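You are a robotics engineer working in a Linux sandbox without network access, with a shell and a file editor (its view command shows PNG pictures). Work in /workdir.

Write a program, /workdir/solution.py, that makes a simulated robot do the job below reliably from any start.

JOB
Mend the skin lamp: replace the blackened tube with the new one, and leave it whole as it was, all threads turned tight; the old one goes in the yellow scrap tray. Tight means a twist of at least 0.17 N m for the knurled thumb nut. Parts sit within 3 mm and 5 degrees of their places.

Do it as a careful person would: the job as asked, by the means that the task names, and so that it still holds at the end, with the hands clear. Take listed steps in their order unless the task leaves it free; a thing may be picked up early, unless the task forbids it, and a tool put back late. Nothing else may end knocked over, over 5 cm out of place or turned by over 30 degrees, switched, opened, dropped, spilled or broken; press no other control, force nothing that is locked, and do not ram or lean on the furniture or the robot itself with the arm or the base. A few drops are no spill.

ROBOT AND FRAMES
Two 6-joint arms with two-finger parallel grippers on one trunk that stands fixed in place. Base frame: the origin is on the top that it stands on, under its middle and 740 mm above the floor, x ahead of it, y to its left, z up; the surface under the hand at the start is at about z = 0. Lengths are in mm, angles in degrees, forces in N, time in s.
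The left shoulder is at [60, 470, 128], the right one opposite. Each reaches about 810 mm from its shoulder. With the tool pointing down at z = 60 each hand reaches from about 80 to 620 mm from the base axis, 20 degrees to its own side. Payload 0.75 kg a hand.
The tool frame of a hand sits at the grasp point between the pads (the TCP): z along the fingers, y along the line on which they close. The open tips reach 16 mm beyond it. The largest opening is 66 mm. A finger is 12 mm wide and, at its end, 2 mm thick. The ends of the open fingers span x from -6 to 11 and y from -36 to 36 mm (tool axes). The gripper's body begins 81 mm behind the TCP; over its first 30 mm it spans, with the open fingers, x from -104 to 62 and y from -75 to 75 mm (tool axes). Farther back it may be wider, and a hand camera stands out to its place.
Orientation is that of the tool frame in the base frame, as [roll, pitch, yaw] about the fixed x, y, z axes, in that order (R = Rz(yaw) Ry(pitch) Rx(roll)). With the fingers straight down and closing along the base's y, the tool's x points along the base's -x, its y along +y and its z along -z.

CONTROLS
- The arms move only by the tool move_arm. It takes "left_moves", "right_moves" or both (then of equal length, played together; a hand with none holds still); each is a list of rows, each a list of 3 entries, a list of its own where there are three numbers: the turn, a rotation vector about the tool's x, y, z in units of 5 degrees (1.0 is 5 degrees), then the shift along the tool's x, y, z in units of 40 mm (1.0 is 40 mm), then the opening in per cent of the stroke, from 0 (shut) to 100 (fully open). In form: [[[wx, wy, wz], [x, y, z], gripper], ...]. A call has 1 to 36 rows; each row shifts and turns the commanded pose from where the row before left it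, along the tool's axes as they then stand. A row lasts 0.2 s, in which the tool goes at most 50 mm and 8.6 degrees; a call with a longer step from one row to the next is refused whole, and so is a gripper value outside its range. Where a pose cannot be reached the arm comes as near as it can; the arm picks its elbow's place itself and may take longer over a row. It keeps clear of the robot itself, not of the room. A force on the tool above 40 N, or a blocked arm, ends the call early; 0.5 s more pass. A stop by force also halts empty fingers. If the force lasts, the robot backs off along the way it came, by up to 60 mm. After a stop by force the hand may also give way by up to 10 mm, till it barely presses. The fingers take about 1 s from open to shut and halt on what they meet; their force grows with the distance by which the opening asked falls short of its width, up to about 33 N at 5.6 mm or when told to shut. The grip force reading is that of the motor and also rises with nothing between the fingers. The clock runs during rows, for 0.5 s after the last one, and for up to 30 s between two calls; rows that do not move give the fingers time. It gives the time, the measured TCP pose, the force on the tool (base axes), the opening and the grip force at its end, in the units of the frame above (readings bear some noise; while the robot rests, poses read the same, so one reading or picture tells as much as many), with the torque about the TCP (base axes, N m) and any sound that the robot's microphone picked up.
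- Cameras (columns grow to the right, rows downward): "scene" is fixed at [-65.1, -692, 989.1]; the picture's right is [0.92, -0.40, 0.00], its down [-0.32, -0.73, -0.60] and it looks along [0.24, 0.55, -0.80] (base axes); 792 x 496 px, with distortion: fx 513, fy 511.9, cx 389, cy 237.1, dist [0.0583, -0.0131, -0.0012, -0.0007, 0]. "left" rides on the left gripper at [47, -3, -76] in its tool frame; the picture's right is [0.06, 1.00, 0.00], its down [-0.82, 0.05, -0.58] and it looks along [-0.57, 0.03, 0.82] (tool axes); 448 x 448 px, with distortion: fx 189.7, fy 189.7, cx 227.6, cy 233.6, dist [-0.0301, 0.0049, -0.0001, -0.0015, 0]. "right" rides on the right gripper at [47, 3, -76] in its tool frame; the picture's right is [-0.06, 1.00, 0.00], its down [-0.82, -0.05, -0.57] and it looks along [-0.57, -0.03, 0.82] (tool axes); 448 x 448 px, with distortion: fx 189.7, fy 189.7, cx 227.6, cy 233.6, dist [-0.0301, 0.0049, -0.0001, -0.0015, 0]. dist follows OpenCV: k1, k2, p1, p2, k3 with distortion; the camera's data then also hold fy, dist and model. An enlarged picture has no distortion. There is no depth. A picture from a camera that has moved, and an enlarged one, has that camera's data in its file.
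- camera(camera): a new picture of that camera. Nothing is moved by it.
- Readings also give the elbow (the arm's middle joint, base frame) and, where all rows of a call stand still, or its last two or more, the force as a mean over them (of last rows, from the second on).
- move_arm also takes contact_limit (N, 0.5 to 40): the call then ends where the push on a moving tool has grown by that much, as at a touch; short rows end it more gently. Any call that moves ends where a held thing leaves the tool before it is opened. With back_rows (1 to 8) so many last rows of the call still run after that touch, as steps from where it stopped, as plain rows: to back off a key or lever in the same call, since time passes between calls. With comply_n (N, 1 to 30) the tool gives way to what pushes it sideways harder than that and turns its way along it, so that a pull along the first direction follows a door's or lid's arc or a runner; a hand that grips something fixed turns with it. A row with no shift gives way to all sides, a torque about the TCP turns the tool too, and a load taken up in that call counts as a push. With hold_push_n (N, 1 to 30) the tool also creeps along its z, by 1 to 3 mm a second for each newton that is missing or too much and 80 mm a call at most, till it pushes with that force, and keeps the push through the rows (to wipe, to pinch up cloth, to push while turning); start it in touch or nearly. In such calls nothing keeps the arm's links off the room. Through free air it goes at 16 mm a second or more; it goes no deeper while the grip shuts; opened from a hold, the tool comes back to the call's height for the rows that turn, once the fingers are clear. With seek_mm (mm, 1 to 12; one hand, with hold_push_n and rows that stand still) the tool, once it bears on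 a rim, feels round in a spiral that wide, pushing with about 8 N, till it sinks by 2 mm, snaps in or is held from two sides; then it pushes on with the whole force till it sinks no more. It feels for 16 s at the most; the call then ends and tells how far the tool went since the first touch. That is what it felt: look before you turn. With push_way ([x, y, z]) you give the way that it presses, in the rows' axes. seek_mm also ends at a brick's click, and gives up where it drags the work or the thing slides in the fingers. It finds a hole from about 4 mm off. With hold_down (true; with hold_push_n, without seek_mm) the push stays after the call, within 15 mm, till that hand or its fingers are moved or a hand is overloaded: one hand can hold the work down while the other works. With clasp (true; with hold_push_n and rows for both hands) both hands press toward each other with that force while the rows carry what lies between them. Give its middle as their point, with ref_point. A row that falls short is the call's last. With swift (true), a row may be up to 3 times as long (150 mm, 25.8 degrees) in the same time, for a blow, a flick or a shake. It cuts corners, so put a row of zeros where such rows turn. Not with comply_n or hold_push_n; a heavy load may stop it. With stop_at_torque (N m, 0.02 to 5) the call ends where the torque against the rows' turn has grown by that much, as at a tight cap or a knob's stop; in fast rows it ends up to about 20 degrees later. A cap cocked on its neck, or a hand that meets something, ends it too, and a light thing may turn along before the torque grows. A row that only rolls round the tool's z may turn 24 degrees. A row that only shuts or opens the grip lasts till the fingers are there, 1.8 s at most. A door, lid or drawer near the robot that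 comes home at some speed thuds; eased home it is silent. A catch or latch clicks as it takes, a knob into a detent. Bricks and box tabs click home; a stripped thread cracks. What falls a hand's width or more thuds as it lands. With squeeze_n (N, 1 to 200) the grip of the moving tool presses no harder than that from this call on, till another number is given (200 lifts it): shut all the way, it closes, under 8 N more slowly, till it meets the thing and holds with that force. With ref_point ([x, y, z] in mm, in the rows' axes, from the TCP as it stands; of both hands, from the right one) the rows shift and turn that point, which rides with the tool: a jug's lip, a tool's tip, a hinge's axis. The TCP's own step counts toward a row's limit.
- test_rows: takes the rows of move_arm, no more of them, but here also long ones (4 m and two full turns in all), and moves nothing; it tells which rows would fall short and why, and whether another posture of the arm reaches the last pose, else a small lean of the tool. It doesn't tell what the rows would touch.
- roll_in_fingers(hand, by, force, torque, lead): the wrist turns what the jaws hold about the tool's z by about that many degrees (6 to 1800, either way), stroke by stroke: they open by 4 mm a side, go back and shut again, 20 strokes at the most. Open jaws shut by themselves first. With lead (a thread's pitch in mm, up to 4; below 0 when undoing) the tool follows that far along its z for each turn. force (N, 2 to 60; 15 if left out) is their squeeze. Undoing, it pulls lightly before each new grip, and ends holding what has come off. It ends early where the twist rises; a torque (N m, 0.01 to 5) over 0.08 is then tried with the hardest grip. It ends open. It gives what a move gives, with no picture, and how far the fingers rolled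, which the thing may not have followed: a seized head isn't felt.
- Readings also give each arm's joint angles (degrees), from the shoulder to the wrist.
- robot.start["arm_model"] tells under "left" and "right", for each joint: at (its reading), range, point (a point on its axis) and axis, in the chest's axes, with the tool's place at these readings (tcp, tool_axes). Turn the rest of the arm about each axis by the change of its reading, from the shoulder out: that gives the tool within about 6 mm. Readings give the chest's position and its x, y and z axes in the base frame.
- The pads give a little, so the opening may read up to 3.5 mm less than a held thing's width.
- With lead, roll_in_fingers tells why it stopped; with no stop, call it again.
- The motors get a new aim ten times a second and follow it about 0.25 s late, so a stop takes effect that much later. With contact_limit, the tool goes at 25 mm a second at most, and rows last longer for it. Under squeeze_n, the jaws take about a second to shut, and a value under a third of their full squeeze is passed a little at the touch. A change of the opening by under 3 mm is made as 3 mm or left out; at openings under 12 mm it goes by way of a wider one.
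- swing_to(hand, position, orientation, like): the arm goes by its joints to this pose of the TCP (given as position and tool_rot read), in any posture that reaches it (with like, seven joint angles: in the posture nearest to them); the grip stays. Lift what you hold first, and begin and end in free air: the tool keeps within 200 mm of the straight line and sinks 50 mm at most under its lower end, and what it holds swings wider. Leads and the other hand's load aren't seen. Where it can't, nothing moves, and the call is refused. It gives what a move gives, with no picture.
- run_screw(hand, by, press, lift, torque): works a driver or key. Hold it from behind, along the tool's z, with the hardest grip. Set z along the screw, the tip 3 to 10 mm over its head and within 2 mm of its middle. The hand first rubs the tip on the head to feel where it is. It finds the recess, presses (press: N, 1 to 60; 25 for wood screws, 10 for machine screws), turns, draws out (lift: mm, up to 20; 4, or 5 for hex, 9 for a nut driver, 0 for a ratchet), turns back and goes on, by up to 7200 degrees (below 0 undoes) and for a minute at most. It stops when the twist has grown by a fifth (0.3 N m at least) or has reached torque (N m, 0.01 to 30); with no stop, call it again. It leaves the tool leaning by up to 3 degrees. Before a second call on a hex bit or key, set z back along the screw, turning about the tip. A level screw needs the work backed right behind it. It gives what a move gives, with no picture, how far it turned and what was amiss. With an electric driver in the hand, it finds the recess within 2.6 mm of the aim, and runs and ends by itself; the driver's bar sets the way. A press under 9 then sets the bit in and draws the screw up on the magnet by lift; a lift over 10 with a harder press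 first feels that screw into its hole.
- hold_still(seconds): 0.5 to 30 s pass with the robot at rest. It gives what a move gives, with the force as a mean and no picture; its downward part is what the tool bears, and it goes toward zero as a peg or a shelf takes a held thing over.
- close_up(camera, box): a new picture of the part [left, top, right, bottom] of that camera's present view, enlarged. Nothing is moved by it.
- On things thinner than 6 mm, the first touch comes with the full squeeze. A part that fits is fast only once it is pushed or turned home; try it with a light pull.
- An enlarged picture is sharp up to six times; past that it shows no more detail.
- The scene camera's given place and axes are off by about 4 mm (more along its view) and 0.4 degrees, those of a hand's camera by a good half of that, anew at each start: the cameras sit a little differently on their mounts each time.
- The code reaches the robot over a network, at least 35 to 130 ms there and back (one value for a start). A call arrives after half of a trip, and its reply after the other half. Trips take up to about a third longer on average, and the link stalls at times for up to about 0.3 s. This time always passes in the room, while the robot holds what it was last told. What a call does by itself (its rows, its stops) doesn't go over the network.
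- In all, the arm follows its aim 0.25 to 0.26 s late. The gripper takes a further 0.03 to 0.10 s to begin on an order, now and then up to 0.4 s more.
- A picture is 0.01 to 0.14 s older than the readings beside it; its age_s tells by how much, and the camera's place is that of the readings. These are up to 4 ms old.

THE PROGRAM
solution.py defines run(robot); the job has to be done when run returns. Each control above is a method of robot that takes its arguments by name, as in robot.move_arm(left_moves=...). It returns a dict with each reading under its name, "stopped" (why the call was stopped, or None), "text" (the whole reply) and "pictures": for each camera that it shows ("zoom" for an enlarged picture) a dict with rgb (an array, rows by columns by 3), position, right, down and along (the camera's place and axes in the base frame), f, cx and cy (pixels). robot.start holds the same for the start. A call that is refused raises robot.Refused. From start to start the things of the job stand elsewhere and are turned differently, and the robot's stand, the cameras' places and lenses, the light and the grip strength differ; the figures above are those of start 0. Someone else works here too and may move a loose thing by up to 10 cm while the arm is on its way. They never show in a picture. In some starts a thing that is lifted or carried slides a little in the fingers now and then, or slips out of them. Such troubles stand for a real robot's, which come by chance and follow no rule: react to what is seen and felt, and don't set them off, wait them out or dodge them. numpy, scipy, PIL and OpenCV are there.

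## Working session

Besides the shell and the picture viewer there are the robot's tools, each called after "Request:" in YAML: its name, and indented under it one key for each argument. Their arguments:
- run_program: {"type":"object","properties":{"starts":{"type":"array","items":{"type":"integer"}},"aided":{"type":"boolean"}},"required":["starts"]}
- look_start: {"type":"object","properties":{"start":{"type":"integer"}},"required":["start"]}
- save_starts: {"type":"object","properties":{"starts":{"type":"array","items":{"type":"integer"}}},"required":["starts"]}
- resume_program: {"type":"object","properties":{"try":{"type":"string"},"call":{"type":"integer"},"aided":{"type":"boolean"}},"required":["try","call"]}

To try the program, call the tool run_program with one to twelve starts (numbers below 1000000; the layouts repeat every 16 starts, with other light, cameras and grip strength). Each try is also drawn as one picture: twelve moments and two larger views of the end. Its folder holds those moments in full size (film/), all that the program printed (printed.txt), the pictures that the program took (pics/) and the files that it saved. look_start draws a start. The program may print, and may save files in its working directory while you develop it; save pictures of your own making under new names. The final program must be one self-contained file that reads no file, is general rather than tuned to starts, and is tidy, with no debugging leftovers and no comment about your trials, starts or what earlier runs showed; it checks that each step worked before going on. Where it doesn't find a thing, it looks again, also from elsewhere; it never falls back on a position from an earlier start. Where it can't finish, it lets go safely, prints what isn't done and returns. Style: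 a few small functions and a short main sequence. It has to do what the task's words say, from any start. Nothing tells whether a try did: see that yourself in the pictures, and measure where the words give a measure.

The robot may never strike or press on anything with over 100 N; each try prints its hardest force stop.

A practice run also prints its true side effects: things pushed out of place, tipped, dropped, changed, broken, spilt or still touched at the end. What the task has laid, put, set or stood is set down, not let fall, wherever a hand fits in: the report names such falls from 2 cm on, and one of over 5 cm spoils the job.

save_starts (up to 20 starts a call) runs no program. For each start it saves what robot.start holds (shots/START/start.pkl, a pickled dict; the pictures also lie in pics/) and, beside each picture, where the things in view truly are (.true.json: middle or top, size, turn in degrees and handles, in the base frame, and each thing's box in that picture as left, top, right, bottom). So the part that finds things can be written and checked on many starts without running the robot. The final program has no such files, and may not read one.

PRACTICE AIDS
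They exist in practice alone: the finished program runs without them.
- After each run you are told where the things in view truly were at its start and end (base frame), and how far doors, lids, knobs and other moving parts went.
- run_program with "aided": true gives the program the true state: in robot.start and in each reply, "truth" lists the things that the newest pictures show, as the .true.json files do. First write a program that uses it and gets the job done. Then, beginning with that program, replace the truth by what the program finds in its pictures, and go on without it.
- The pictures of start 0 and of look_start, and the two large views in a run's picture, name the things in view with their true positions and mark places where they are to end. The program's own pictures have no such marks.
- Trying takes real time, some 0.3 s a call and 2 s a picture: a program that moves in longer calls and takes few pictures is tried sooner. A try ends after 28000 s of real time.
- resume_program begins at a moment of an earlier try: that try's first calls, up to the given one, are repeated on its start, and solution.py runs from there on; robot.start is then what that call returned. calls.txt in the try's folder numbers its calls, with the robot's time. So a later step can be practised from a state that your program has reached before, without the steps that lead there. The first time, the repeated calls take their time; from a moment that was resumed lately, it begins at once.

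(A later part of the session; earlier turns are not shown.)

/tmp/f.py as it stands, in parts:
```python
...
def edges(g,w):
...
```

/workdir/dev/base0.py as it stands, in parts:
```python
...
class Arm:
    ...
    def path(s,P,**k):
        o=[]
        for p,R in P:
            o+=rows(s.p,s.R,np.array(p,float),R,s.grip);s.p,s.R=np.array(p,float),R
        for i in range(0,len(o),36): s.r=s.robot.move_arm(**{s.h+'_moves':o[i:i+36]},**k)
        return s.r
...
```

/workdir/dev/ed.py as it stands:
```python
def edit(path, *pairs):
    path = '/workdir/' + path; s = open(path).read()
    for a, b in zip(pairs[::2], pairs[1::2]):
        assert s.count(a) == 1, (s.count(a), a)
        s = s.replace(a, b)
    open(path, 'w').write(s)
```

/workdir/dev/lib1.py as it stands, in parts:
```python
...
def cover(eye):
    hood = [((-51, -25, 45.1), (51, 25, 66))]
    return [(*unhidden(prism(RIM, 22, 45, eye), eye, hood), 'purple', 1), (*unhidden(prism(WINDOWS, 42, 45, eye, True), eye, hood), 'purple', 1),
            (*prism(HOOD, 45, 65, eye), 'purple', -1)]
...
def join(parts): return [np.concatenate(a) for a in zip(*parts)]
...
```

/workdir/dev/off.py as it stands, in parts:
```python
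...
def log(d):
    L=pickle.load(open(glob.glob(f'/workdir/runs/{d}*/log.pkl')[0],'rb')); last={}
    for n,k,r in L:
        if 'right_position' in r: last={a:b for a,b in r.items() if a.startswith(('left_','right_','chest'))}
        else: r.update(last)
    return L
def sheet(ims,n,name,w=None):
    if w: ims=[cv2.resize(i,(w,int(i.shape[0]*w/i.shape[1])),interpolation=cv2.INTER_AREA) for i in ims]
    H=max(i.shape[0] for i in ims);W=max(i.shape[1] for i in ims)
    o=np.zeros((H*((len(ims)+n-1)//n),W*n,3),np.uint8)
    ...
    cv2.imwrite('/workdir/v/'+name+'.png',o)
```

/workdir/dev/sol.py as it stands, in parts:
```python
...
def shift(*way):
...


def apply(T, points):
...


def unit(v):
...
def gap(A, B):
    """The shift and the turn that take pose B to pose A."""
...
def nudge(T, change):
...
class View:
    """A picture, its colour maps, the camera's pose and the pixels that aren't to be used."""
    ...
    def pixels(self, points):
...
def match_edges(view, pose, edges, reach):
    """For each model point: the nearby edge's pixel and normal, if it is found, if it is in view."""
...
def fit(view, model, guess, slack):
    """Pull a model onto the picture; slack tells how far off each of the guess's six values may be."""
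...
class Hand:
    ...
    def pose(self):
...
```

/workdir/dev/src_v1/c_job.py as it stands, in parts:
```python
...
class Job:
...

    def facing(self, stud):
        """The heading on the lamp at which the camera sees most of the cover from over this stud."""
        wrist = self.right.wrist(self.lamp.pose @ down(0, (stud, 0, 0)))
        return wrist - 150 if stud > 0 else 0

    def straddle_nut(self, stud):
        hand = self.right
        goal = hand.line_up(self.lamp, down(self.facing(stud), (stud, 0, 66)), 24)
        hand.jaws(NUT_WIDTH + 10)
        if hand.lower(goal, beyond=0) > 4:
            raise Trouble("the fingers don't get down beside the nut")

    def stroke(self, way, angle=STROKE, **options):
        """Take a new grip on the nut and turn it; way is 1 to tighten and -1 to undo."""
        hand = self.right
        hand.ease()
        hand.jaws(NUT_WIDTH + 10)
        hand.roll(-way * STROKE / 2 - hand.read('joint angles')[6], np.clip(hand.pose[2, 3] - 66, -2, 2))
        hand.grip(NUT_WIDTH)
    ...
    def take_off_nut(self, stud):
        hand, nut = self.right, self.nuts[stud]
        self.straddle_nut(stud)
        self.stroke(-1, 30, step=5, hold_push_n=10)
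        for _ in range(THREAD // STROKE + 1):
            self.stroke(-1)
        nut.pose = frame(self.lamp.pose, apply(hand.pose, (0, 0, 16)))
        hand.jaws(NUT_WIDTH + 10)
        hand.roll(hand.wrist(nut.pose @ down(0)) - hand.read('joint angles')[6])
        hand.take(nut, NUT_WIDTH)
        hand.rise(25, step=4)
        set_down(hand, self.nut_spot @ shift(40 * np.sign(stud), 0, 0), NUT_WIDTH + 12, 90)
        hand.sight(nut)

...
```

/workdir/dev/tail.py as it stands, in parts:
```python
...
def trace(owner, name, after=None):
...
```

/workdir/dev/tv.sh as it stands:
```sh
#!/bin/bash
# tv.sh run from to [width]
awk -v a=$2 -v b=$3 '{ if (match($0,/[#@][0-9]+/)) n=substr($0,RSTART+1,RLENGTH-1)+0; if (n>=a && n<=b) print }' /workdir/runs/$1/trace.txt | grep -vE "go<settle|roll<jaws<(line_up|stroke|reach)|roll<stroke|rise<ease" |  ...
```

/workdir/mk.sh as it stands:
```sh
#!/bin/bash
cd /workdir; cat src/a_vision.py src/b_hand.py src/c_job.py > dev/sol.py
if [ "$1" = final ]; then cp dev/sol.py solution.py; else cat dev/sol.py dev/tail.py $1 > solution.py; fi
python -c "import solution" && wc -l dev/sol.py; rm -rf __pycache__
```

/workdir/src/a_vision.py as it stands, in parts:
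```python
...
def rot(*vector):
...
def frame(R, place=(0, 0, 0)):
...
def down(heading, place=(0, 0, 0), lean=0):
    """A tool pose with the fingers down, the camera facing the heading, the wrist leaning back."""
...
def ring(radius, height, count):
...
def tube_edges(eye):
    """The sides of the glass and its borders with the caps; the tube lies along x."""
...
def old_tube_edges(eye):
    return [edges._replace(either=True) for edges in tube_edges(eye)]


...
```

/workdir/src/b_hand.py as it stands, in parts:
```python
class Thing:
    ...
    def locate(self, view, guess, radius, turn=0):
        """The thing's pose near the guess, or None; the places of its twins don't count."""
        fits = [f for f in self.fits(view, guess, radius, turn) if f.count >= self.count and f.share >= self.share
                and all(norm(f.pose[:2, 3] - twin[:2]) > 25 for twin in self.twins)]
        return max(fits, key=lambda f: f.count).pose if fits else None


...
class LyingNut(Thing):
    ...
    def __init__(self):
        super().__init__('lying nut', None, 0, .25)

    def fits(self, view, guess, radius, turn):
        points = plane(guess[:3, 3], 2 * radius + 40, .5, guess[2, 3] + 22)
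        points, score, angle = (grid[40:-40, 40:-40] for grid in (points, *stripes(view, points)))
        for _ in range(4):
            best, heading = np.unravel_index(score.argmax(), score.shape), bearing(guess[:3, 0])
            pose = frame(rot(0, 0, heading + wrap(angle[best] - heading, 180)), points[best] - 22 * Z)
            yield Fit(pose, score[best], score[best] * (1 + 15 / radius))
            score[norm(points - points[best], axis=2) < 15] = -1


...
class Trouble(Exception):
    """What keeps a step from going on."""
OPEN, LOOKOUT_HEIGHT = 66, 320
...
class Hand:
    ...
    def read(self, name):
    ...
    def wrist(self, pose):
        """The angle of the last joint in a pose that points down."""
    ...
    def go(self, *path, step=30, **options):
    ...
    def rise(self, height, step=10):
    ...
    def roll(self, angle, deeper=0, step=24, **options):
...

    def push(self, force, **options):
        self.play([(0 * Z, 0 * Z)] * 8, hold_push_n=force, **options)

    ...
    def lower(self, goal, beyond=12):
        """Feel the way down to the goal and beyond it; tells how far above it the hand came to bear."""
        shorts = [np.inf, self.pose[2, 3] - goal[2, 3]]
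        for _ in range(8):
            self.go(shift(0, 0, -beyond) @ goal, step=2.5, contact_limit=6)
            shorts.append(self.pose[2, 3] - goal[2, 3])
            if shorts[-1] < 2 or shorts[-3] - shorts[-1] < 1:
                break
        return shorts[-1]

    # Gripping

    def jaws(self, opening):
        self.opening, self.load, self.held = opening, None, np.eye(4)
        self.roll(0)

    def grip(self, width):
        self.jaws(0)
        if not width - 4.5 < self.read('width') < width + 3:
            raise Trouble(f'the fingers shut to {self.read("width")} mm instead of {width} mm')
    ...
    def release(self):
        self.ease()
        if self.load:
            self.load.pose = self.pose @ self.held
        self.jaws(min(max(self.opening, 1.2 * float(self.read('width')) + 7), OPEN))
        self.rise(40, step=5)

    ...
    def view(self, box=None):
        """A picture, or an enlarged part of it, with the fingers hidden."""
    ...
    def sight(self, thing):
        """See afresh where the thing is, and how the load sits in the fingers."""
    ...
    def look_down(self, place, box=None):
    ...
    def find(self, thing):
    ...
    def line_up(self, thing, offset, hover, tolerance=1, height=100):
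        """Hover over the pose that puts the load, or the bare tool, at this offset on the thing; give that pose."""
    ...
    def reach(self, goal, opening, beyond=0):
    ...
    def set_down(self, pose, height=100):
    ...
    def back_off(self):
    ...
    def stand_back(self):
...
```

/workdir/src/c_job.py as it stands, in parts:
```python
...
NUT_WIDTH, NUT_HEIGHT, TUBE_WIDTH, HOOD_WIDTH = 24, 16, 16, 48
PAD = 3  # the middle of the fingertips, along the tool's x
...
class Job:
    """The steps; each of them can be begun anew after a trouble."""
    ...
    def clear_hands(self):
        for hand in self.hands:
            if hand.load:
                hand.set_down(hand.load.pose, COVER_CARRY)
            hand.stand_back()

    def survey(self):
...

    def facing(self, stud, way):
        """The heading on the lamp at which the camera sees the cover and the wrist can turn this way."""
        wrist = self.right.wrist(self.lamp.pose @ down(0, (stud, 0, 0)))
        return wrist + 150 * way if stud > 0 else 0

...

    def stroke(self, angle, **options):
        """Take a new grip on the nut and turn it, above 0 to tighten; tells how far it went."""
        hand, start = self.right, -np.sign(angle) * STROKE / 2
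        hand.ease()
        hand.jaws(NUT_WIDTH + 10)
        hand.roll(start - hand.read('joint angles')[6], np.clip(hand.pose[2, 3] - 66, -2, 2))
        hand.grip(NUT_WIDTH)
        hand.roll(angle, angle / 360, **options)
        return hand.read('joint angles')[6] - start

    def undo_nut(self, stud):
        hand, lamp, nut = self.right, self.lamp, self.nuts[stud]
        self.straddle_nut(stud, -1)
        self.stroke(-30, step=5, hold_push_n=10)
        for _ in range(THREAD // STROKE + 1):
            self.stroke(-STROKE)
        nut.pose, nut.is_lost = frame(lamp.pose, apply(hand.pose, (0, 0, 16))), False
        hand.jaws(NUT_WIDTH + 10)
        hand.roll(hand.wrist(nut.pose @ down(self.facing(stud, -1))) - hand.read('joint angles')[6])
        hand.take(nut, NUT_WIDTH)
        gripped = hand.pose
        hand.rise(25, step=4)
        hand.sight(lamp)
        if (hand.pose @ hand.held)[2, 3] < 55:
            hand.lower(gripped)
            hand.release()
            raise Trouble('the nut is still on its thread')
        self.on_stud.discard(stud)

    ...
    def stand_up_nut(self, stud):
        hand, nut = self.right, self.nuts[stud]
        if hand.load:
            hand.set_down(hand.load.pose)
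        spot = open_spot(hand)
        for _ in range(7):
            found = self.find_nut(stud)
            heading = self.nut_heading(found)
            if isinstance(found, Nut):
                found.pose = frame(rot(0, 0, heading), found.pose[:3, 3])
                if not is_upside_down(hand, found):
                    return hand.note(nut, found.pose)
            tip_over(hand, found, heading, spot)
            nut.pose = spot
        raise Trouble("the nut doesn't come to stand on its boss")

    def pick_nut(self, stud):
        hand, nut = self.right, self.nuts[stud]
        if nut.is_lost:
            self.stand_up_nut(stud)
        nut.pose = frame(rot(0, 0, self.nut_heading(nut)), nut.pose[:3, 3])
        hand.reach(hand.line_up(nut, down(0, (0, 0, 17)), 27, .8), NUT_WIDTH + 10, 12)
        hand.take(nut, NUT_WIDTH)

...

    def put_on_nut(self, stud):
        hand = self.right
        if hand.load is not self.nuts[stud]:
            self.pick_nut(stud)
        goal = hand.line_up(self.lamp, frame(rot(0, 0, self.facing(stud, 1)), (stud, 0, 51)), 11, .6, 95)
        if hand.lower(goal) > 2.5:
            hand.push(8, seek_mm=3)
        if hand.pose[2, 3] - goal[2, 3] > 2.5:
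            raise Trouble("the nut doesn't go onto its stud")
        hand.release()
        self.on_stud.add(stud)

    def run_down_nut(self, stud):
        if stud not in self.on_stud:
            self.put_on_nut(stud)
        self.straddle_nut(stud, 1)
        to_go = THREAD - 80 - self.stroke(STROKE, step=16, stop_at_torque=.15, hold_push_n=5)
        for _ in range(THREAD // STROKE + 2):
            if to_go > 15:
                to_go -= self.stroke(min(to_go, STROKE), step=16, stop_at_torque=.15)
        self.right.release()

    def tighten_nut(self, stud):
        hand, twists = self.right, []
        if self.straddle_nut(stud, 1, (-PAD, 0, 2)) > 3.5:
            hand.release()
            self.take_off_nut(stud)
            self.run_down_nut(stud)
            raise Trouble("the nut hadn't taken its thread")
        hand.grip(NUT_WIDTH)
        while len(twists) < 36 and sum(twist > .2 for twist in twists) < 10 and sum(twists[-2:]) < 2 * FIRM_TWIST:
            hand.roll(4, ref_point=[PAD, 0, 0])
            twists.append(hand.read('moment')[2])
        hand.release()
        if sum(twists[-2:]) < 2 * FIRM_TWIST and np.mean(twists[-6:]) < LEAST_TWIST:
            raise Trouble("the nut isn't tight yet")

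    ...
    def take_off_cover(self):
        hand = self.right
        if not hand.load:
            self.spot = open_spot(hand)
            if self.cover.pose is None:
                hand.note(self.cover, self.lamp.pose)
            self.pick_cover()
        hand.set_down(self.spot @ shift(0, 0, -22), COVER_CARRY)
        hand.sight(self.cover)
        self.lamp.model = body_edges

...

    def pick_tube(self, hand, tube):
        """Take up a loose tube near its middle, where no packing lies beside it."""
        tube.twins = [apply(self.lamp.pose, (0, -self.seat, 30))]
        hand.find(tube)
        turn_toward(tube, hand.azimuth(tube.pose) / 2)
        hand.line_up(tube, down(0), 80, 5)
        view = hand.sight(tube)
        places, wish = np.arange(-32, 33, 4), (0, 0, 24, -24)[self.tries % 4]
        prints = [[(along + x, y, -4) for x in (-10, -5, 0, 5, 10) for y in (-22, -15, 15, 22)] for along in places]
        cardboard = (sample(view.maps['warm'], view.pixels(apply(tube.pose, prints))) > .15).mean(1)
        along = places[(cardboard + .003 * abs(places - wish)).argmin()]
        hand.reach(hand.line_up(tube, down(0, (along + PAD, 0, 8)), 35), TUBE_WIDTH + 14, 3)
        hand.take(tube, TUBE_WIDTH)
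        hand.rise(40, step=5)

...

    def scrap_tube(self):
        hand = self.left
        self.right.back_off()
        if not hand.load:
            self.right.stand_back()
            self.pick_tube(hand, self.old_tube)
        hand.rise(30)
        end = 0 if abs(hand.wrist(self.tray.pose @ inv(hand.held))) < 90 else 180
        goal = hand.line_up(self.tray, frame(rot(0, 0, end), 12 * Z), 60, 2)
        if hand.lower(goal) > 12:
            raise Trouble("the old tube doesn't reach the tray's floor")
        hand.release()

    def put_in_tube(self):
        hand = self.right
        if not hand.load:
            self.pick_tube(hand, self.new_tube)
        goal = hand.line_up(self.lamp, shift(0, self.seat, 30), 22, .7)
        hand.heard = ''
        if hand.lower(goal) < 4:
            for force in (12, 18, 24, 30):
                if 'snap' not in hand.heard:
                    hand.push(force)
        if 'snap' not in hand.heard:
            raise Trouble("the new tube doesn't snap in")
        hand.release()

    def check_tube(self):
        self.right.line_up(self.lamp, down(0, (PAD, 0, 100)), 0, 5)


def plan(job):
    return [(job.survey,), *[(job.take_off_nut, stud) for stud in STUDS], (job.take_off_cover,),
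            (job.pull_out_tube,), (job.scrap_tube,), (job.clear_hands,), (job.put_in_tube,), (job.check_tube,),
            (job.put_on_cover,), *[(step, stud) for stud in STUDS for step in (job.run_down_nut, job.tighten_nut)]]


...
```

```bash
cd /workdir && grep -E "lamp (20|60) None" runs/024_start4*/trace.txt | cut -c9-90; python - <<'E'
import re,glob,numpy as np
for d in sorted(glob.glob('/workdir/runs/024_*')):
    R={}
    for l in open(d+'/trace.txt'):
        m=re.match(r'  @\d+ (lamp|cover|lens|tray|new tube) (\d+) \[.*?\] \[\((\d+), ([\d.]+)\)',l)
        if m: R.setdefault(m[1],[]).append((int(m[3]),float(m[4])))
    print(d[-2:],{k:np.min(v,0).tolist() for k,v in R.items()})
E
cat > dev/dv.py <<'E'
import sys; sys.path.insert(0,'/workdir/dev')
from off import *
import sol
from sol import *
def getview(L,V,i,name):
    i,name,model,vp,guess,r,blind=[v for v in V if v[0]==i and v[1]==name][0]
    p=list(L[i][2]['pictures'].values())[0]; v=View(p); v.pose=vp; v.blind=np.unpackbits(blind).reshape(v.blind.shape); v.raw=p['rgb']
    return v,getattr(sol,model),guess,r
def drawn(v,model,pose,s=1.5):
    im=cv2.resize((255*(v.raw[:,:,::-1]/255.)**.75).astype(np.uint8),None,fx=s,fy=s)
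    for e in model(apply(inv(pose),v.pose[:3,3])):
        at,n,found,shown=match_edges(v,pose,e,2); px=v.pixels(apply(pose,e.points)); miss=abs(((at-px)*n).sum(1))
        for p,f,sh,m in zip(px,found,shown,miss):
            if sh: cv2.circle(im,tuple(int(x) for x in (p+.5)*s),1,(0,255,0) if f and m<.8 else (0,255,255) if f else (0,0,255),-1)
    return im
if __name__=='__main__':
    ims=[]
    for a in sys.argv[2:]:
        run,i,name=a.split(':'); L=log(run); V=pickle.load(open(f'/workdir/runs/{run}/views.pkl','rb'))
        v,model,guess,r=getview(L,V,int(i),name); ims.append(drawn(v,model,r if r is not None else fit(v,model,guess,(20,20,8,4,4,5)).pose))
    sheet(ims,int(sys.argv[1]),'a')
E
python dev/dv.py 1 024_start41:$(grep -E "lamp 20 None" runs/024_start41/trace.txt | head -1 | sed -E 's/ *@([0-9]+).*/\1/'):lamp
```

```text
_start41/trace.txt:  @483 lamp 20 None [(157, 0.44), (124, 0.41)] [([130.0, -210.0
_start41/trace.txt:  @483 lamp 60 None [(157, 0.44), (115, 0.29)] [([130.0, -210.0
_start41/trace.txt:  @496 lamp 20 None [(157, 0.44), (155, 0.44)] [([130.0, -210.0
_start41/trace.txt:  @496 lamp 60 None [(157, 0.44), (155, 0.44)] [([130.0, -210.0
_start41/trace.txt:  @509 lamp 20 None [(155, 0.44), (126, 0.41)] [([130.0, -210.0
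_start41/trace.txt:  @509 lamp 60 None [(155, 0.44), (114, 0.28)] [([130.0, -210.0
33 {'lamp': [147.0, 0.68], 'cover': [296.0, 0.72], 'tray': [69.0, 0.77]}
41 {'lamp': [108.0, 0.45], 'cover': [235.0, 0.72], 'tray': [85.0, 0.84], 'new tube': [55.0, 0.66], 'lens': [125.0, 0.92]}
42 {'lamp': [133.0, 0.53], 'cover': [234.0, 0.71], 'tray': [82.0, 0.86], 'new tube': [73.0, 0.88], 'lens': [134.0, 0.99]}
43 {'lamp': [149.0, 0.54], 'cover': [216.0, 0.73], 'tray': [86.0, 0.88], 'new tube': [66.0, 0.92], 'lens': [112.0, 0.82]}
44 {'lamp': [130.0, 0.55], 'cover': [230.0, 0.7], 'tray': [84.0, 0.86], 'new tube': [66.0, 0.79], 'lens': [130.0, 0.96]}
45 {'lamp': [134.0, 0.54], 'cover': [235.0, 0.73], 'tray': [85.0, 0.83], 'new tube': [70.0, 0.83], 'lens': [134.0, 0.99]}
46 {'lamp': [131.0, 0.55], 'cover': [233.0, 0.71], 'tray': [85.0, 0.89], 'new tube': [73.0, 0.88], 'lens': [114.0, 0.84]}
47 {'lamp': [134.0, 0.53], 'cover': [235.0, 0.71], 'tray': [87.0, 0.88], 'new tube': [64.0, 0.76], 'lens': [115.0, 0.85]}
```

View /workdir/v/a.png

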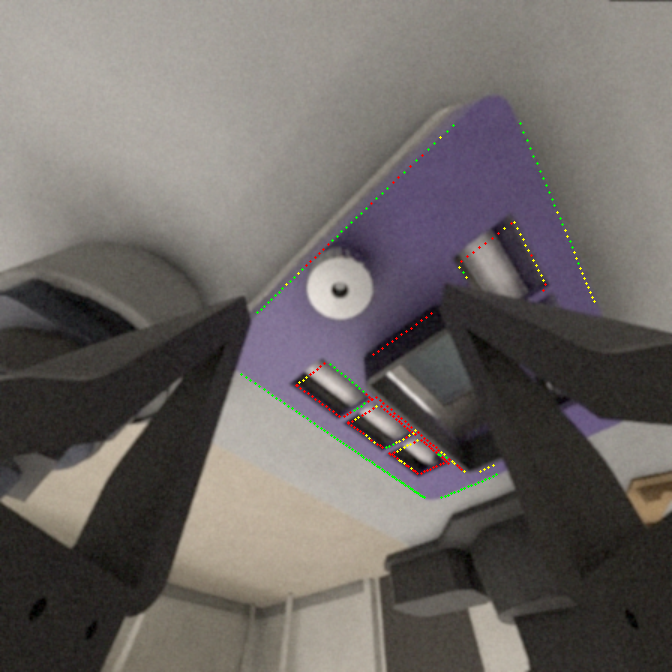

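```bash
cd /workdir && dev/tv.sh 024_start41 476 484 150 | grep "@"; cat > dev/t14.py <<'E'
from dv import *
ims=[]
for run,i in (('024_start41',483),('024_start41',325),('024_start41',306)):
    L=log(run); V=pickle.load(open(f'/workdir/runs/{run}/views.pkl','rb'))
    v,model,guess,r=getview(L,V,i,'lamp'); rng=np.random.default_rng(0)
    F=sorted([fit(v,model,nudge(guess,rng.normal(size=6)*[3,3,3,1,1,1]),(20,20,8,4,4,5)) for _ in range(25)],key=lambda f:-f.count)
    for f in F[::8]: print(i,f.count,round(f.share,2),gap(f.pose,guess if r is None else r))
    ims.append(drawn(v,model,F[0].pose,2)[100:720,300:860])
sheet(ims,3,'a')
E
cd dev; python t14.py
```

```text
 @479 lamp 20 [129.3,-143,0.5,-0.4,0,89.4] [(182,0.51),(69,0.2)] [([130,-210,28],-89,0)]
 @483 lamp 20 None [(157,0.44),(124,0.41)] [([130,-210,28],-89,0)]
 @483 lamp 60 None [(157,0.44),(115,0.29)] [([130,-210,28],-89,0)]
483 159 0.45 [-0.32 -3.25 -0.73  0.57  0.1  -0.32]
483 156 0.44 [-0.35 -3.31 -0.76  0.57  0.09 -0.31]
483 154 0.43 [-0.32 -3.28 -0.68  0.56 -0.03 -0.31]
483 136 0.42 [-4.8  -5.81 -5.14 -1.61 -0.84  1.43]
325 188 0.53 [-0.01 -0.   -0.01  0.    0.02  0.  ]
325 187 0.52 [-0.01  0.    0.    0.   -0.   -0.  ]
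325 186 0.52 [-0.01 -0.   -0.01  0.01  0.03 -0.01]
325 142 0.45 [-4.59 -4.96 -4.4  -1.64 -1.52  1.45]
306 141 0.58 [-0.01  0.02  0.02  0.01 -0.04  0.  ]
306 139 0.57 [-0.    0.02 -0.    0.02  0.01  0.01]
306 138 0.57 [-0.01  0.02 -0.01  0.02  0.01 -0.01]
306 97 0.41 [-5.29 -0.55 -3.23 -0.16 -3.22  0.39]
```

View /workdir/v/a.png

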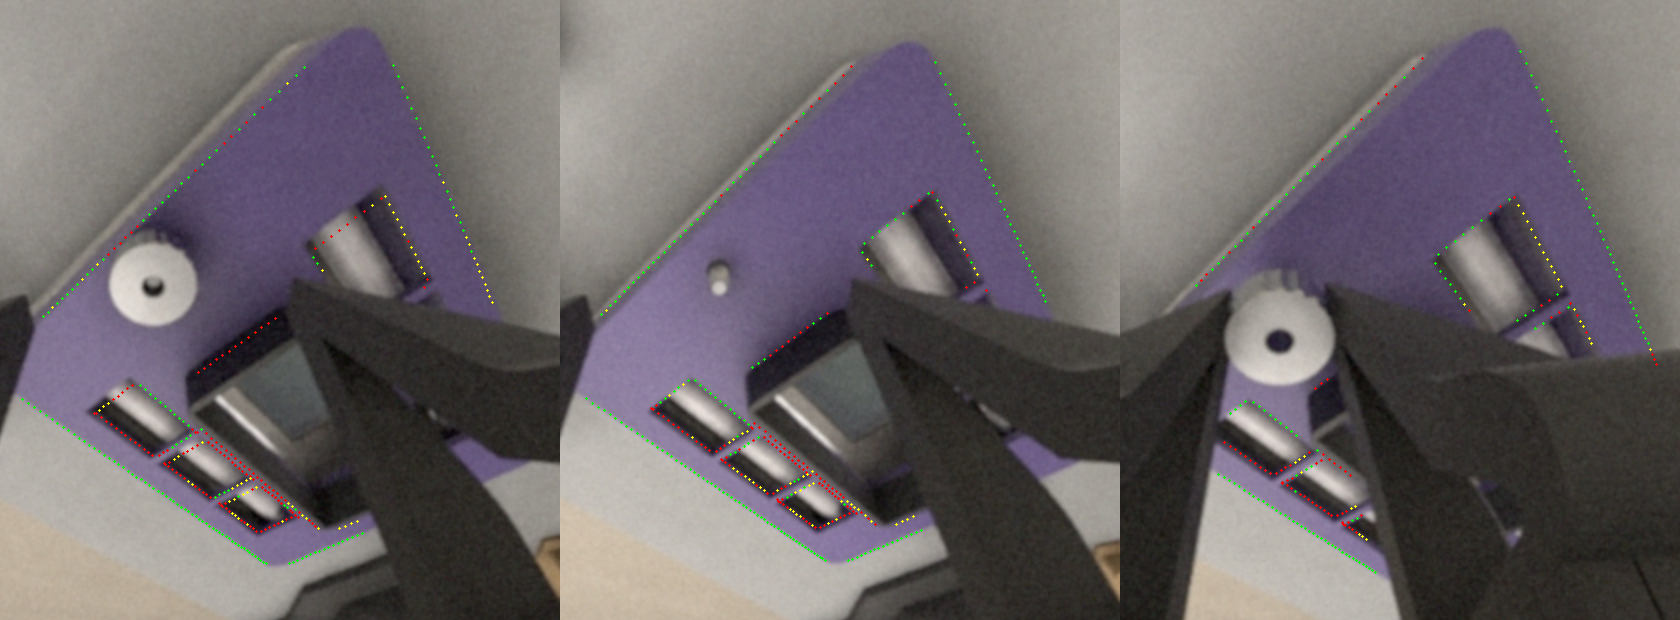

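```bash
cd /workdir/dev && cat > t15.py <<'E'
from dv import *
from multiprocessing import Pool
D=[]
for s in (33,41,42,43,44,45,46,47):
    run=f'024_start{s}'; L=log(run); V=pickle.load(open(f'/workdir/runs/{run}/views.pkl','rb'))
    for a,b in zip(V,V[1:]):
        if a[1]=='lamp' and b[1]=='nut' and b[0]==a[0]+1 and b[5] is not None and 40<b[5][2,3]<54:
            v,model,guess,r=getview(L,V,a[0],'lamp'); J=L[a[0]][2]['right_joint angles'][6]
            D.append((s,'B' if b[5][1,3]<-140 else 'A+' if J>0 else 'A-',v,guess,b[5]))
P={}
def silhouette(shape, bottom, top, eye, behind=()):
    outward = np.c_[shape[:, 2:], np.zeros(len(shape))]
    facing = (unit(eye - np.c_[shape[:, :2], np.full(len(shape), top)]) * outward).sum(1)
    points = np.c_[shape[:, :2], np.where(facing > P['graze'], bottom, top)]
    keep=(facing<P.get('d0',9))|(facing>P.get('d1',9)); points,outward=points[keep],outward[keep]
    for block in behind:
        cuts = (np.array(block)[:, None] - points) / (eye - points + 1e-9)
        free = np.maximum(cuts.min(0).max(1), 0) >= cuts.max(0).min(1)
        points, outward = points[free], outward[free]
    return points, np.cross(outward, Z), outward
sol.silhouette=silhouette
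def one(p):
    P.clear(); P.update(p); R={}
    for s,k,v,guess,nut in D:
        r,g,b=cv2.split(v.rgb); v.maps['purple']=eval(p['m']).astype(np.float32)
        f=max([fit(v,cover_edges,shift(*d)@guess,(20,20,8,4,4,5)) for d in ((0,0,0),(0,3,0),(0,-3,0))],key=lambda f:f.count)
        e=apply(inv(f.pose),nut[:3,3]); e[0]-=87*np.sign(e[0]); R.setdefault(k,[]).append([*e[:2],f.share])
    return f"{p}\n   "+' | '.join(f"{k} mean {np.mean(x,0)} sd {np.std(x,0)[:2]} min {np.min(x,0)[2]:.2f}" for k,x in sorted(R.items()))
old='np.clip(10*(b-g)/(g+b+12)-.5,0,1)'
with Pool(2) as pool:
    for o in pool.map(one,eval(sys.argv[1])): print(o)
E
time python t15.py "[dict(m=m,graze=g) for m in (old,'8*(b-g)/(g+b+60)','np.clip(8*(b-g)/(g+b+100),0,9)','np.clip((b-g)/30,0,9)') for g in (0,.2)]"
```

```text
{'m': 'np.clip(10*(b-g)/(g+b+12)-.5,0,1)', 'graze': 0}
   A+ mean [0.3  0.08 0.7 ] sd [0.18 0.1 ] min 0.66 | A- mean [0.23 0.4  0.54] sd [1.53 0.61] min 0.45 | B mean [-0.56  0.01  0.68] sd [0.34 0.5 ] min 0.64
{'m': 'np.clip(10*(b-g)/(g+b+12)-.5,0,1)', 'graze': 0.2}
   A+ mean [0.3  0.07 0.7 ] sd [0.18 0.1 ] min 0.66 | A- mean [-1.3   0.88  0.51] sd [1.83 1.23] min 0.46 | B mean [-0.56  0.01  0.68] sd [0.34 0.5 ] min 0.64
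{'m': '8*(b-g)/(g+b+60)', 'graze': 0}
   A+ mean [0.31 0.09 0.74] sd [0.18 0.1 ] min 0.72 | A- mean [-0.05  0.97  0.55] sd [0.55 1.16] min 0.48 | B mean [-0.59  0.02  0.71] sd [0.35 0.5 ] min 0.67
{'m': '8*(b-g)/(g+b+60)', 'graze': 0.2}
   A+ mean [0.31 0.09 0.74] sd [0.18 0.1 ] min 0.72 | A- mean [-0.59  0.94  0.53] sd [1.43 1.08] min 0.45 | B mean [-0.59  0.02  0.71] sd [0.35 0.5 ] min 0.66
{'m': 'np.clip(8*(b-g)/(g+b+100),0,9)', 'graze': 0}
   A+ mean [0.32 0.08 0.72] sd [0.18 0.1 ] min 0.68 | A- mean [-0.01  0.89  0.52] sd [0.65 0.94] min 0.45 | B mean [-0.58  0.02  0.69] sd [0.35 0.5 ] min 0.64
{'m': 'np.clip(8*(b-g)/(g+b+100),0,9)', 'graze': 0.2}
   A+ mean [0.32 0.08 0.73] sd [0.18 0.1 ] min 0.68 | A- mean [-1.06  1.18  0.49] sd [1.7  1.13] min 0.43 | B mean [-0.58  0.02  0.69] sd [0.35 0.5 ] min 0.64
{'m': 'np.clip((b-g)/30,0,9)', 'graze': 0}
   A+ mean [0.33 0.09 0.69] sd [0.17 0.1 ] min 0.48 | A- mean [-0.05  0.53  0.56] sd [0.67 0.64] min 0.47 | B mean [-0.58  0.03  0.67] sd [0.35 0.51] min 0.53
{'m': 'np.clip((b-g)/30,0,9)', 'graze': 0.2}
   A+ mean [0.33 0.09 0.69] sd [0.17 0.1 ] min 0.48 | A- mean [-0.44  0.61  0.53] sd [1.26 1.  ] min 0.49 | B mean [-0.58  0.03  0.67] sd [0.35 0.51] min 0.53
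real	0m22.860s
user	0m40.842s
sys	0m0.627s
```

```bash
cd /workdir && for s in 41 47; do grep -E "new tube [0-9]" runs/024_start$s/trace.txt | sed -E 's/, /,/g; s/\.0([],)])/\1/g' | cut -c1-120; done; for s in 42 44 45 46 47 41; do echo -n "$s: "; grep -E "roll<tighten|== tighten" runs/024_start$s/trace.txt | sed -E 's/.*Mz (-?[0-9.]+) w.*/\1/; s/== tighten.*/|/; s/0\././' | tr '\n' ' '; echo; done
```

```text
  @222 new tube 300 None [(56,0.54),(53,0.51)] [([222,-646,8],46,94)]
  @222 new tube 300 None [(46,0.44),(45,0.43)] [([222,-646,8],46,94)]
  @224 new tube 300 [219.7,-644.7,3.2,-4.4,-0,43.3] [(95,0.91),(89,0.86)] [([222,-646,8],46,94)]
  @227 new tube 20 [226.4,-641.6,5,-1.5,0.1,45.5] [(92,0.88),(91,0.88)] [([222,-646,8],46,94)]
  @229 new tube 20 [224.4,-643.1,6.7,0.8,0.1,45.7] [(93,0.89),(83,0.8)] [([222,-646,8],46,94)]
  @230 new tube 20 [220.9,-646.6,9.8,4.3,0,45.7] [(100,0.96),(90,0.87)] [([222,-646,8],46,94)]
  @235 new tube 20 [220.4,-646.2,9.4,3.6,0,45.7] [(101,0.97),(85,0.82)] [([222,-646,8],46,94)]
  @241 new tube 10 [188.4,-142.5,83.8,-6.1,-0.7,91] [(55,0.66),(13,0.22)] [([188,-144,81],91,108)]
  @246 new tube 10 [179.9,-132,50.4,2.6,0.2,90.5] [(80,0.95),(26,0.46)] [([179,-132,51],91,108)]
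  @248 new tube 10 [180.6,-132.8,51,-0.1,-0.4,90.7] [(80,0.95),(21,0.38)] [([180,-133,51],91,109)]
  @223 new tube 300 None [(53,0.51),(50,0.48)] [([304,-391,16],78,13)]
  @223 new tube 300 None [(50,0.48),(45,0.43)] [([304,-391,16],78,13)]
  @225 new tube 300 [298.6,-384.1,8.4,0.7,-0,80.2] [(100,0.96),(91,0.88)] [([304,-391,16],78,13)]
  @228 new tube 20 [301.7,-388.3,14.7,-2.7,-0,79.2] [(101,0.97),(92,0.88)] [([304,-391,16],78,13)]
  @230 new tube 20 [301.3,-387.7,14.9,-3.8,-0,79.3] [(101,0.97),(92,0.88)] [([304,-391,16],78,13)]
  @231 new tube 20 [301.3,-387.7,14.9,-3.9,-0,79.2] [(100,0.96),(90,0.87)] [([304,-391,16],78,13)]
  @234 new tube 20 [301.9,-388.1,15.2,-4.4,-0,79.2] [(101,0.97),(91,0.88)] [([304,-391,16],78,13)]
  @240 new tube 10 [186.7,-138.8,96.5,-0.8,-1.2,93.5] [(64,0.76),(18,0.25)] [([192,-143,96],92,13)]
  @245 new tube 10 [171.3,-128.8,52.1,0,0.2,93.2] [(69,0.82),(26,0.46)] [([177,-133,55],92,12)]
  @250 new tube 10 [173.9,-130,52.2,-0.1,-0,92.8] [(80,0.95),(15,0.23)] [([180,-135,52],92,11)]
  @255 new tube 10 [174.7,-128.3,52.2,0.2,-0.1,92.5] [(80,0.95),(12,0.2)] [([180,-133,52],91,11)]
  @260 new tube 10 [173,-128.5,50.9,-0,0,92.7] [(79,0.94),(21,0.38)] [([179,-133,51],92,11)]
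42: | .03 .0 .12 .14 .16 .15 .1 .12 .18 .15 .01 .11 .11 .12 .1 .15 .06 .07 .14 .25 .35 .42 | -.01 -.02 .01 .01 .12 .07 -.02 -.02 -.05 .07 -.01 .11 .07 -.03 .03 .01 .03 .11 .16 .19 .25 .34 .42 
44: | .1 .01 -.01 .04 .1 .07 .1 .1 .02 .06 .1 .06 .05 .06 .1 .16 .21 .41 .38 | .01 .0 .02 .03 .03 .03 .02 .05 .01 .05 -.02 -.02 .0 .04 .1 .2 .36 .44 
45: | .03 .09 .04 .08 .11 .11 .03 -.01 .07 .08 .12 .13 .01 .01 .13 .13 .19 .13 .31 .3 .42 | .05 .05 .03 .02 .08 .14 .02 -.02 -.01 -.04 .0 .13 .0 -.03 .05 .17 .05 .02 .12 .22 .22 .36 .39 
46: | .05 .03 .03 .12 .09 .08 .03 .12 .11 .06 .07 .03 .02 .04 .08 .18 .21 .3 .44 | .08 .06 .09 .05 .04 .0 .03 .06 .02 -.02 -.03 .07 .02 -.01 .01 .09 .06 .07 .18 .2 .23 .35 .42 
47: | .03 -.02 .02 .0 .0 .05 .0 .1 .0 .05 .11 .03 .08 .04 .08 .11 .13 .23 .26 .37 .43 | .02 .1 -.02 -.01 -.01 -.01 .0 -.02 .11 .1 .12 -.01 .0 .13 .0 .07 .06 .2 .29 .28 .35 .39 
41: | | | | .09 .07 .07 .11 .09 .03 .09 .09 .06 .05 .05 .08 .13 .12 .11 .11 .14 .22 .2 .31 .44 
```

```bash
cd /workdir && python - <<'E'
import sys; sys.path.insert(0,'dev')
from ed import edit
open('dev/ed.py','a').write('''
def between(path,a,b,new):
    path='/workdir/'+path; s=open(path).read(); i=s.index(a); j=s.index(b,i); open(path,'w').write(s[:i]+new+s[j:])
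''')
import importlib,ed; importlib.reload(ed); from ed import *
edit('src/a_vision.py','''    return [edges._replace(either=True) for edges in tube_edges(eye)]''',
'''    sides, ends = tube_edges(eye)
    return [sides._replace(either=True), ends._replace(gain=-4)]''')
between('src/b_hand.py','        shorts = [np.inf','\n    # Gripping','''        short = np.inf
        for limit in (6, 8, 10, 12, 12, 12):  # the joints' friction can pass for a light touch
            self.go(shift(0, 0, -beyond) @ goal, step=2.5, contact_limit=limit)
            before, short = short, self.pose[2, 3] - goal[2, 3]
            if short < 2 or limit > 8 and before - short < 1:
                break
        return short
''')
edit('src/b_hand.py','''+ 7), OPEN))
        self.rise(40, step=5)''','''+ 7), OPEN))
        self.rise(max(40, 100 - self.pose[2, 3]), step=5)''',
'''        fits = [f for f in self.fits(view, guess, radius, turn) if f.count >= self.count and f.share >= self.share
''','''        share = self.share * (.8 if radius <= 20 else 1)
        fits = [f for f in self.fits(view, guess, radius, turn) if f.count >= self.count and f.share >= share
''',"(1 + 15 / radius)","(1 + 8 / radius)","None, 0, .25)","None, 0, .23)")
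between('src/c_job.py','    def facing','    def stroke','''    def facing(self, stud):
        """The heading on the lamp at which the camera sees the cover from above the stud."""
        return self.right.wrist(self.lamp.pose @ down(0, (stud, 0, 0))) - 155 if stud > 0 else 0

    def straddle_nut(self, stud, ahead=0, height=66):
        """See that the nut is on its stud and bring the fingers down beside it; tells its height over the cover."""
        hand, lamp, nut = self.right, self.lamp, self.nuts[stud]
        goal = hand.line_up(lamp, down(self.facing(stud), (stud + ahead, 0, height)), 24)
        nut.pose = lamp.pose @ shift(stud, 0, 48)
        seen = nut.locate(hand.view(), nut.pose, 3)
        if seen is None or norm(gap(seen, nut.pose)[:2]) > 5:
            self.on_stud.discard(stud)
            nut.is_lost = True
            raise Trouble("the nut isn't on its stud")
        hand.reach(goal, NUT_WIDTH + 10)
        return seen[2, 3] - 45

''')
between('src/c_job.py','    def put_on_nut','    def run_down_nut','''    def put_on_nut(self, stud):
        """Try light touches round the aim till the nut drops over the stud; rubbing would tilt it."""
        hand = self.right
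        self.pick_nut(stud)
        for x, y, _ in np.r_[np.zeros((2, 3)), ring(1, 0, 7)[0]]:
            goal = hand.line_up(self.lamp, frame(rot(0, 0, self.facing(stud)), (stud + x, y, 51)), 8, .6, 95)
            if hand.lower(goal) < 2.5:
                hand.release()
                return self.on_stud.add(stud)
            hand.rise(15, step=5)
        raise Trouble("the nut doesn't go onto its stud")

''')
edit('src/c_job.py',"self.straddle_nut(stud, -1)","self.straddle_nut(stud)","self.facing(stud, -1)","self.facing(stud)",
"        self.straddle_nut(stud, 1)\n","        self.straddle_nut(stud)\n",
"self.straddle_nut(stud, 1, (-PAD, 0, 2)) > 3.5","self.straddle_nut(stud, PAD, 68) > 3.5",
'''        hand.grip(NUT_WIDTH)
        while len''','''        hand.face(self.lamp.pose @ down(0, (stud, 0, 0)))
        hand.grip(NUT_WIDTH)
        while len''',
"hand.roll(hand.wrist(nut.pose @ down(self.facing(stud))) - hand.read('joint angles')[6])","hand.face(nut.pose @ down(self.facing(stud)))",
"- 66, -2, 2))","- 66, -1.8, 1.8))",
'''        if hand.load:
            hand.set_down(hand.load.pose)
        spot = open_spot''','''        spot = open_spot''',
'''        if nut.is_lost:
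            self.stand_up''','''        if hand.load:
            hand.set_down(hand.load.pose)
        if nut.is_lost:
            self.stand_up''',
'''    def pick_tube(self, hand, tube):
        """Take up a loose tube near its middle, where no packing lies beside it."""
        tube.twins = [apply(self.lamp.pose, (0, -self.seat, 30))]
        hand.find(tube)
''','''    def find_tube(self, hand, tube):
        tube.twins = [apply(self.lamp.pose, (0, -self.seat, 30))]
        hand.find(tube)

    def pick_tube(self, hand, tube):
        """Take up a loose tube near its middle, where no packing lies beside it."""
''',
'''        if not hand.load:
            self.pick_tube(hand, self.new_tube)''','''        if not hand.load:
            self.find_tube(hand, self.new_tube)
            self.pick_tube(hand, self.new_tube)''',
"def check_tube","def sight_lamp","job.check_tube","job.sight_lamp")
between('src/c_job.py','    def scrap_tube','    def put_in_tube','''    def is_scrapped(self):
        return (abs(inv(self.tray.pose) @ self.old_tube.pose)[:3, 3] < (35, 45, 22)).all()

    def scrap_tube(self):
        hand, tube = self.left, self.old_tube
        self.right.back_off()
        if not hand.load:
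            self.right.stand_back()
            self.find_tube(hand, tube)
            if self.is_scrapped():
                return
            self.pick_tube(hand, tube)
        hand.rise(30)
        end = 0 if abs(hand.wrist(self.tray.pose @ inv(hand.held))) < 90 else 180
        goal = hand.line_up(self.tray, frame(rot(0, 0, end), 12 * Z), 45, 2)
        if hand.lower(goal) > 12:
            raise Trouble("the old tube doesn't reach the tray's floor")
        hand.release()
        hand.sight(tube)
        if not self.is_scrapped():
            raise Trouble("the old tube doesn't lie in the tray")

''')
edit('src/b_hand.py','''    def push(self''','''    def face(self, pose):
        self.roll(self.wrist(pose) - self.read('joint angles')[6])

    def push(self''')
open('dev/tail.py','a').write('''
_scrap = Job.scrap_tube
def scrap_tube(job):
    _scrap(job)
    with suppress(Trouble): job.old_tube.locate(job.left.look_down(job.tray.pose[:2, 3]), frame(rot(0, 0, 90), (250, 100, 10)), 300, 90)
Job.scrap_tube = scrap_tube
''')
E
./mk.sh; grep -ohE "heard: [a-z, ]+" runs/024_*/trace.txt | sort | uniq -c
```

```text
1009 dev/sol.py
      8 heard: pop
      7 heard: snap
```

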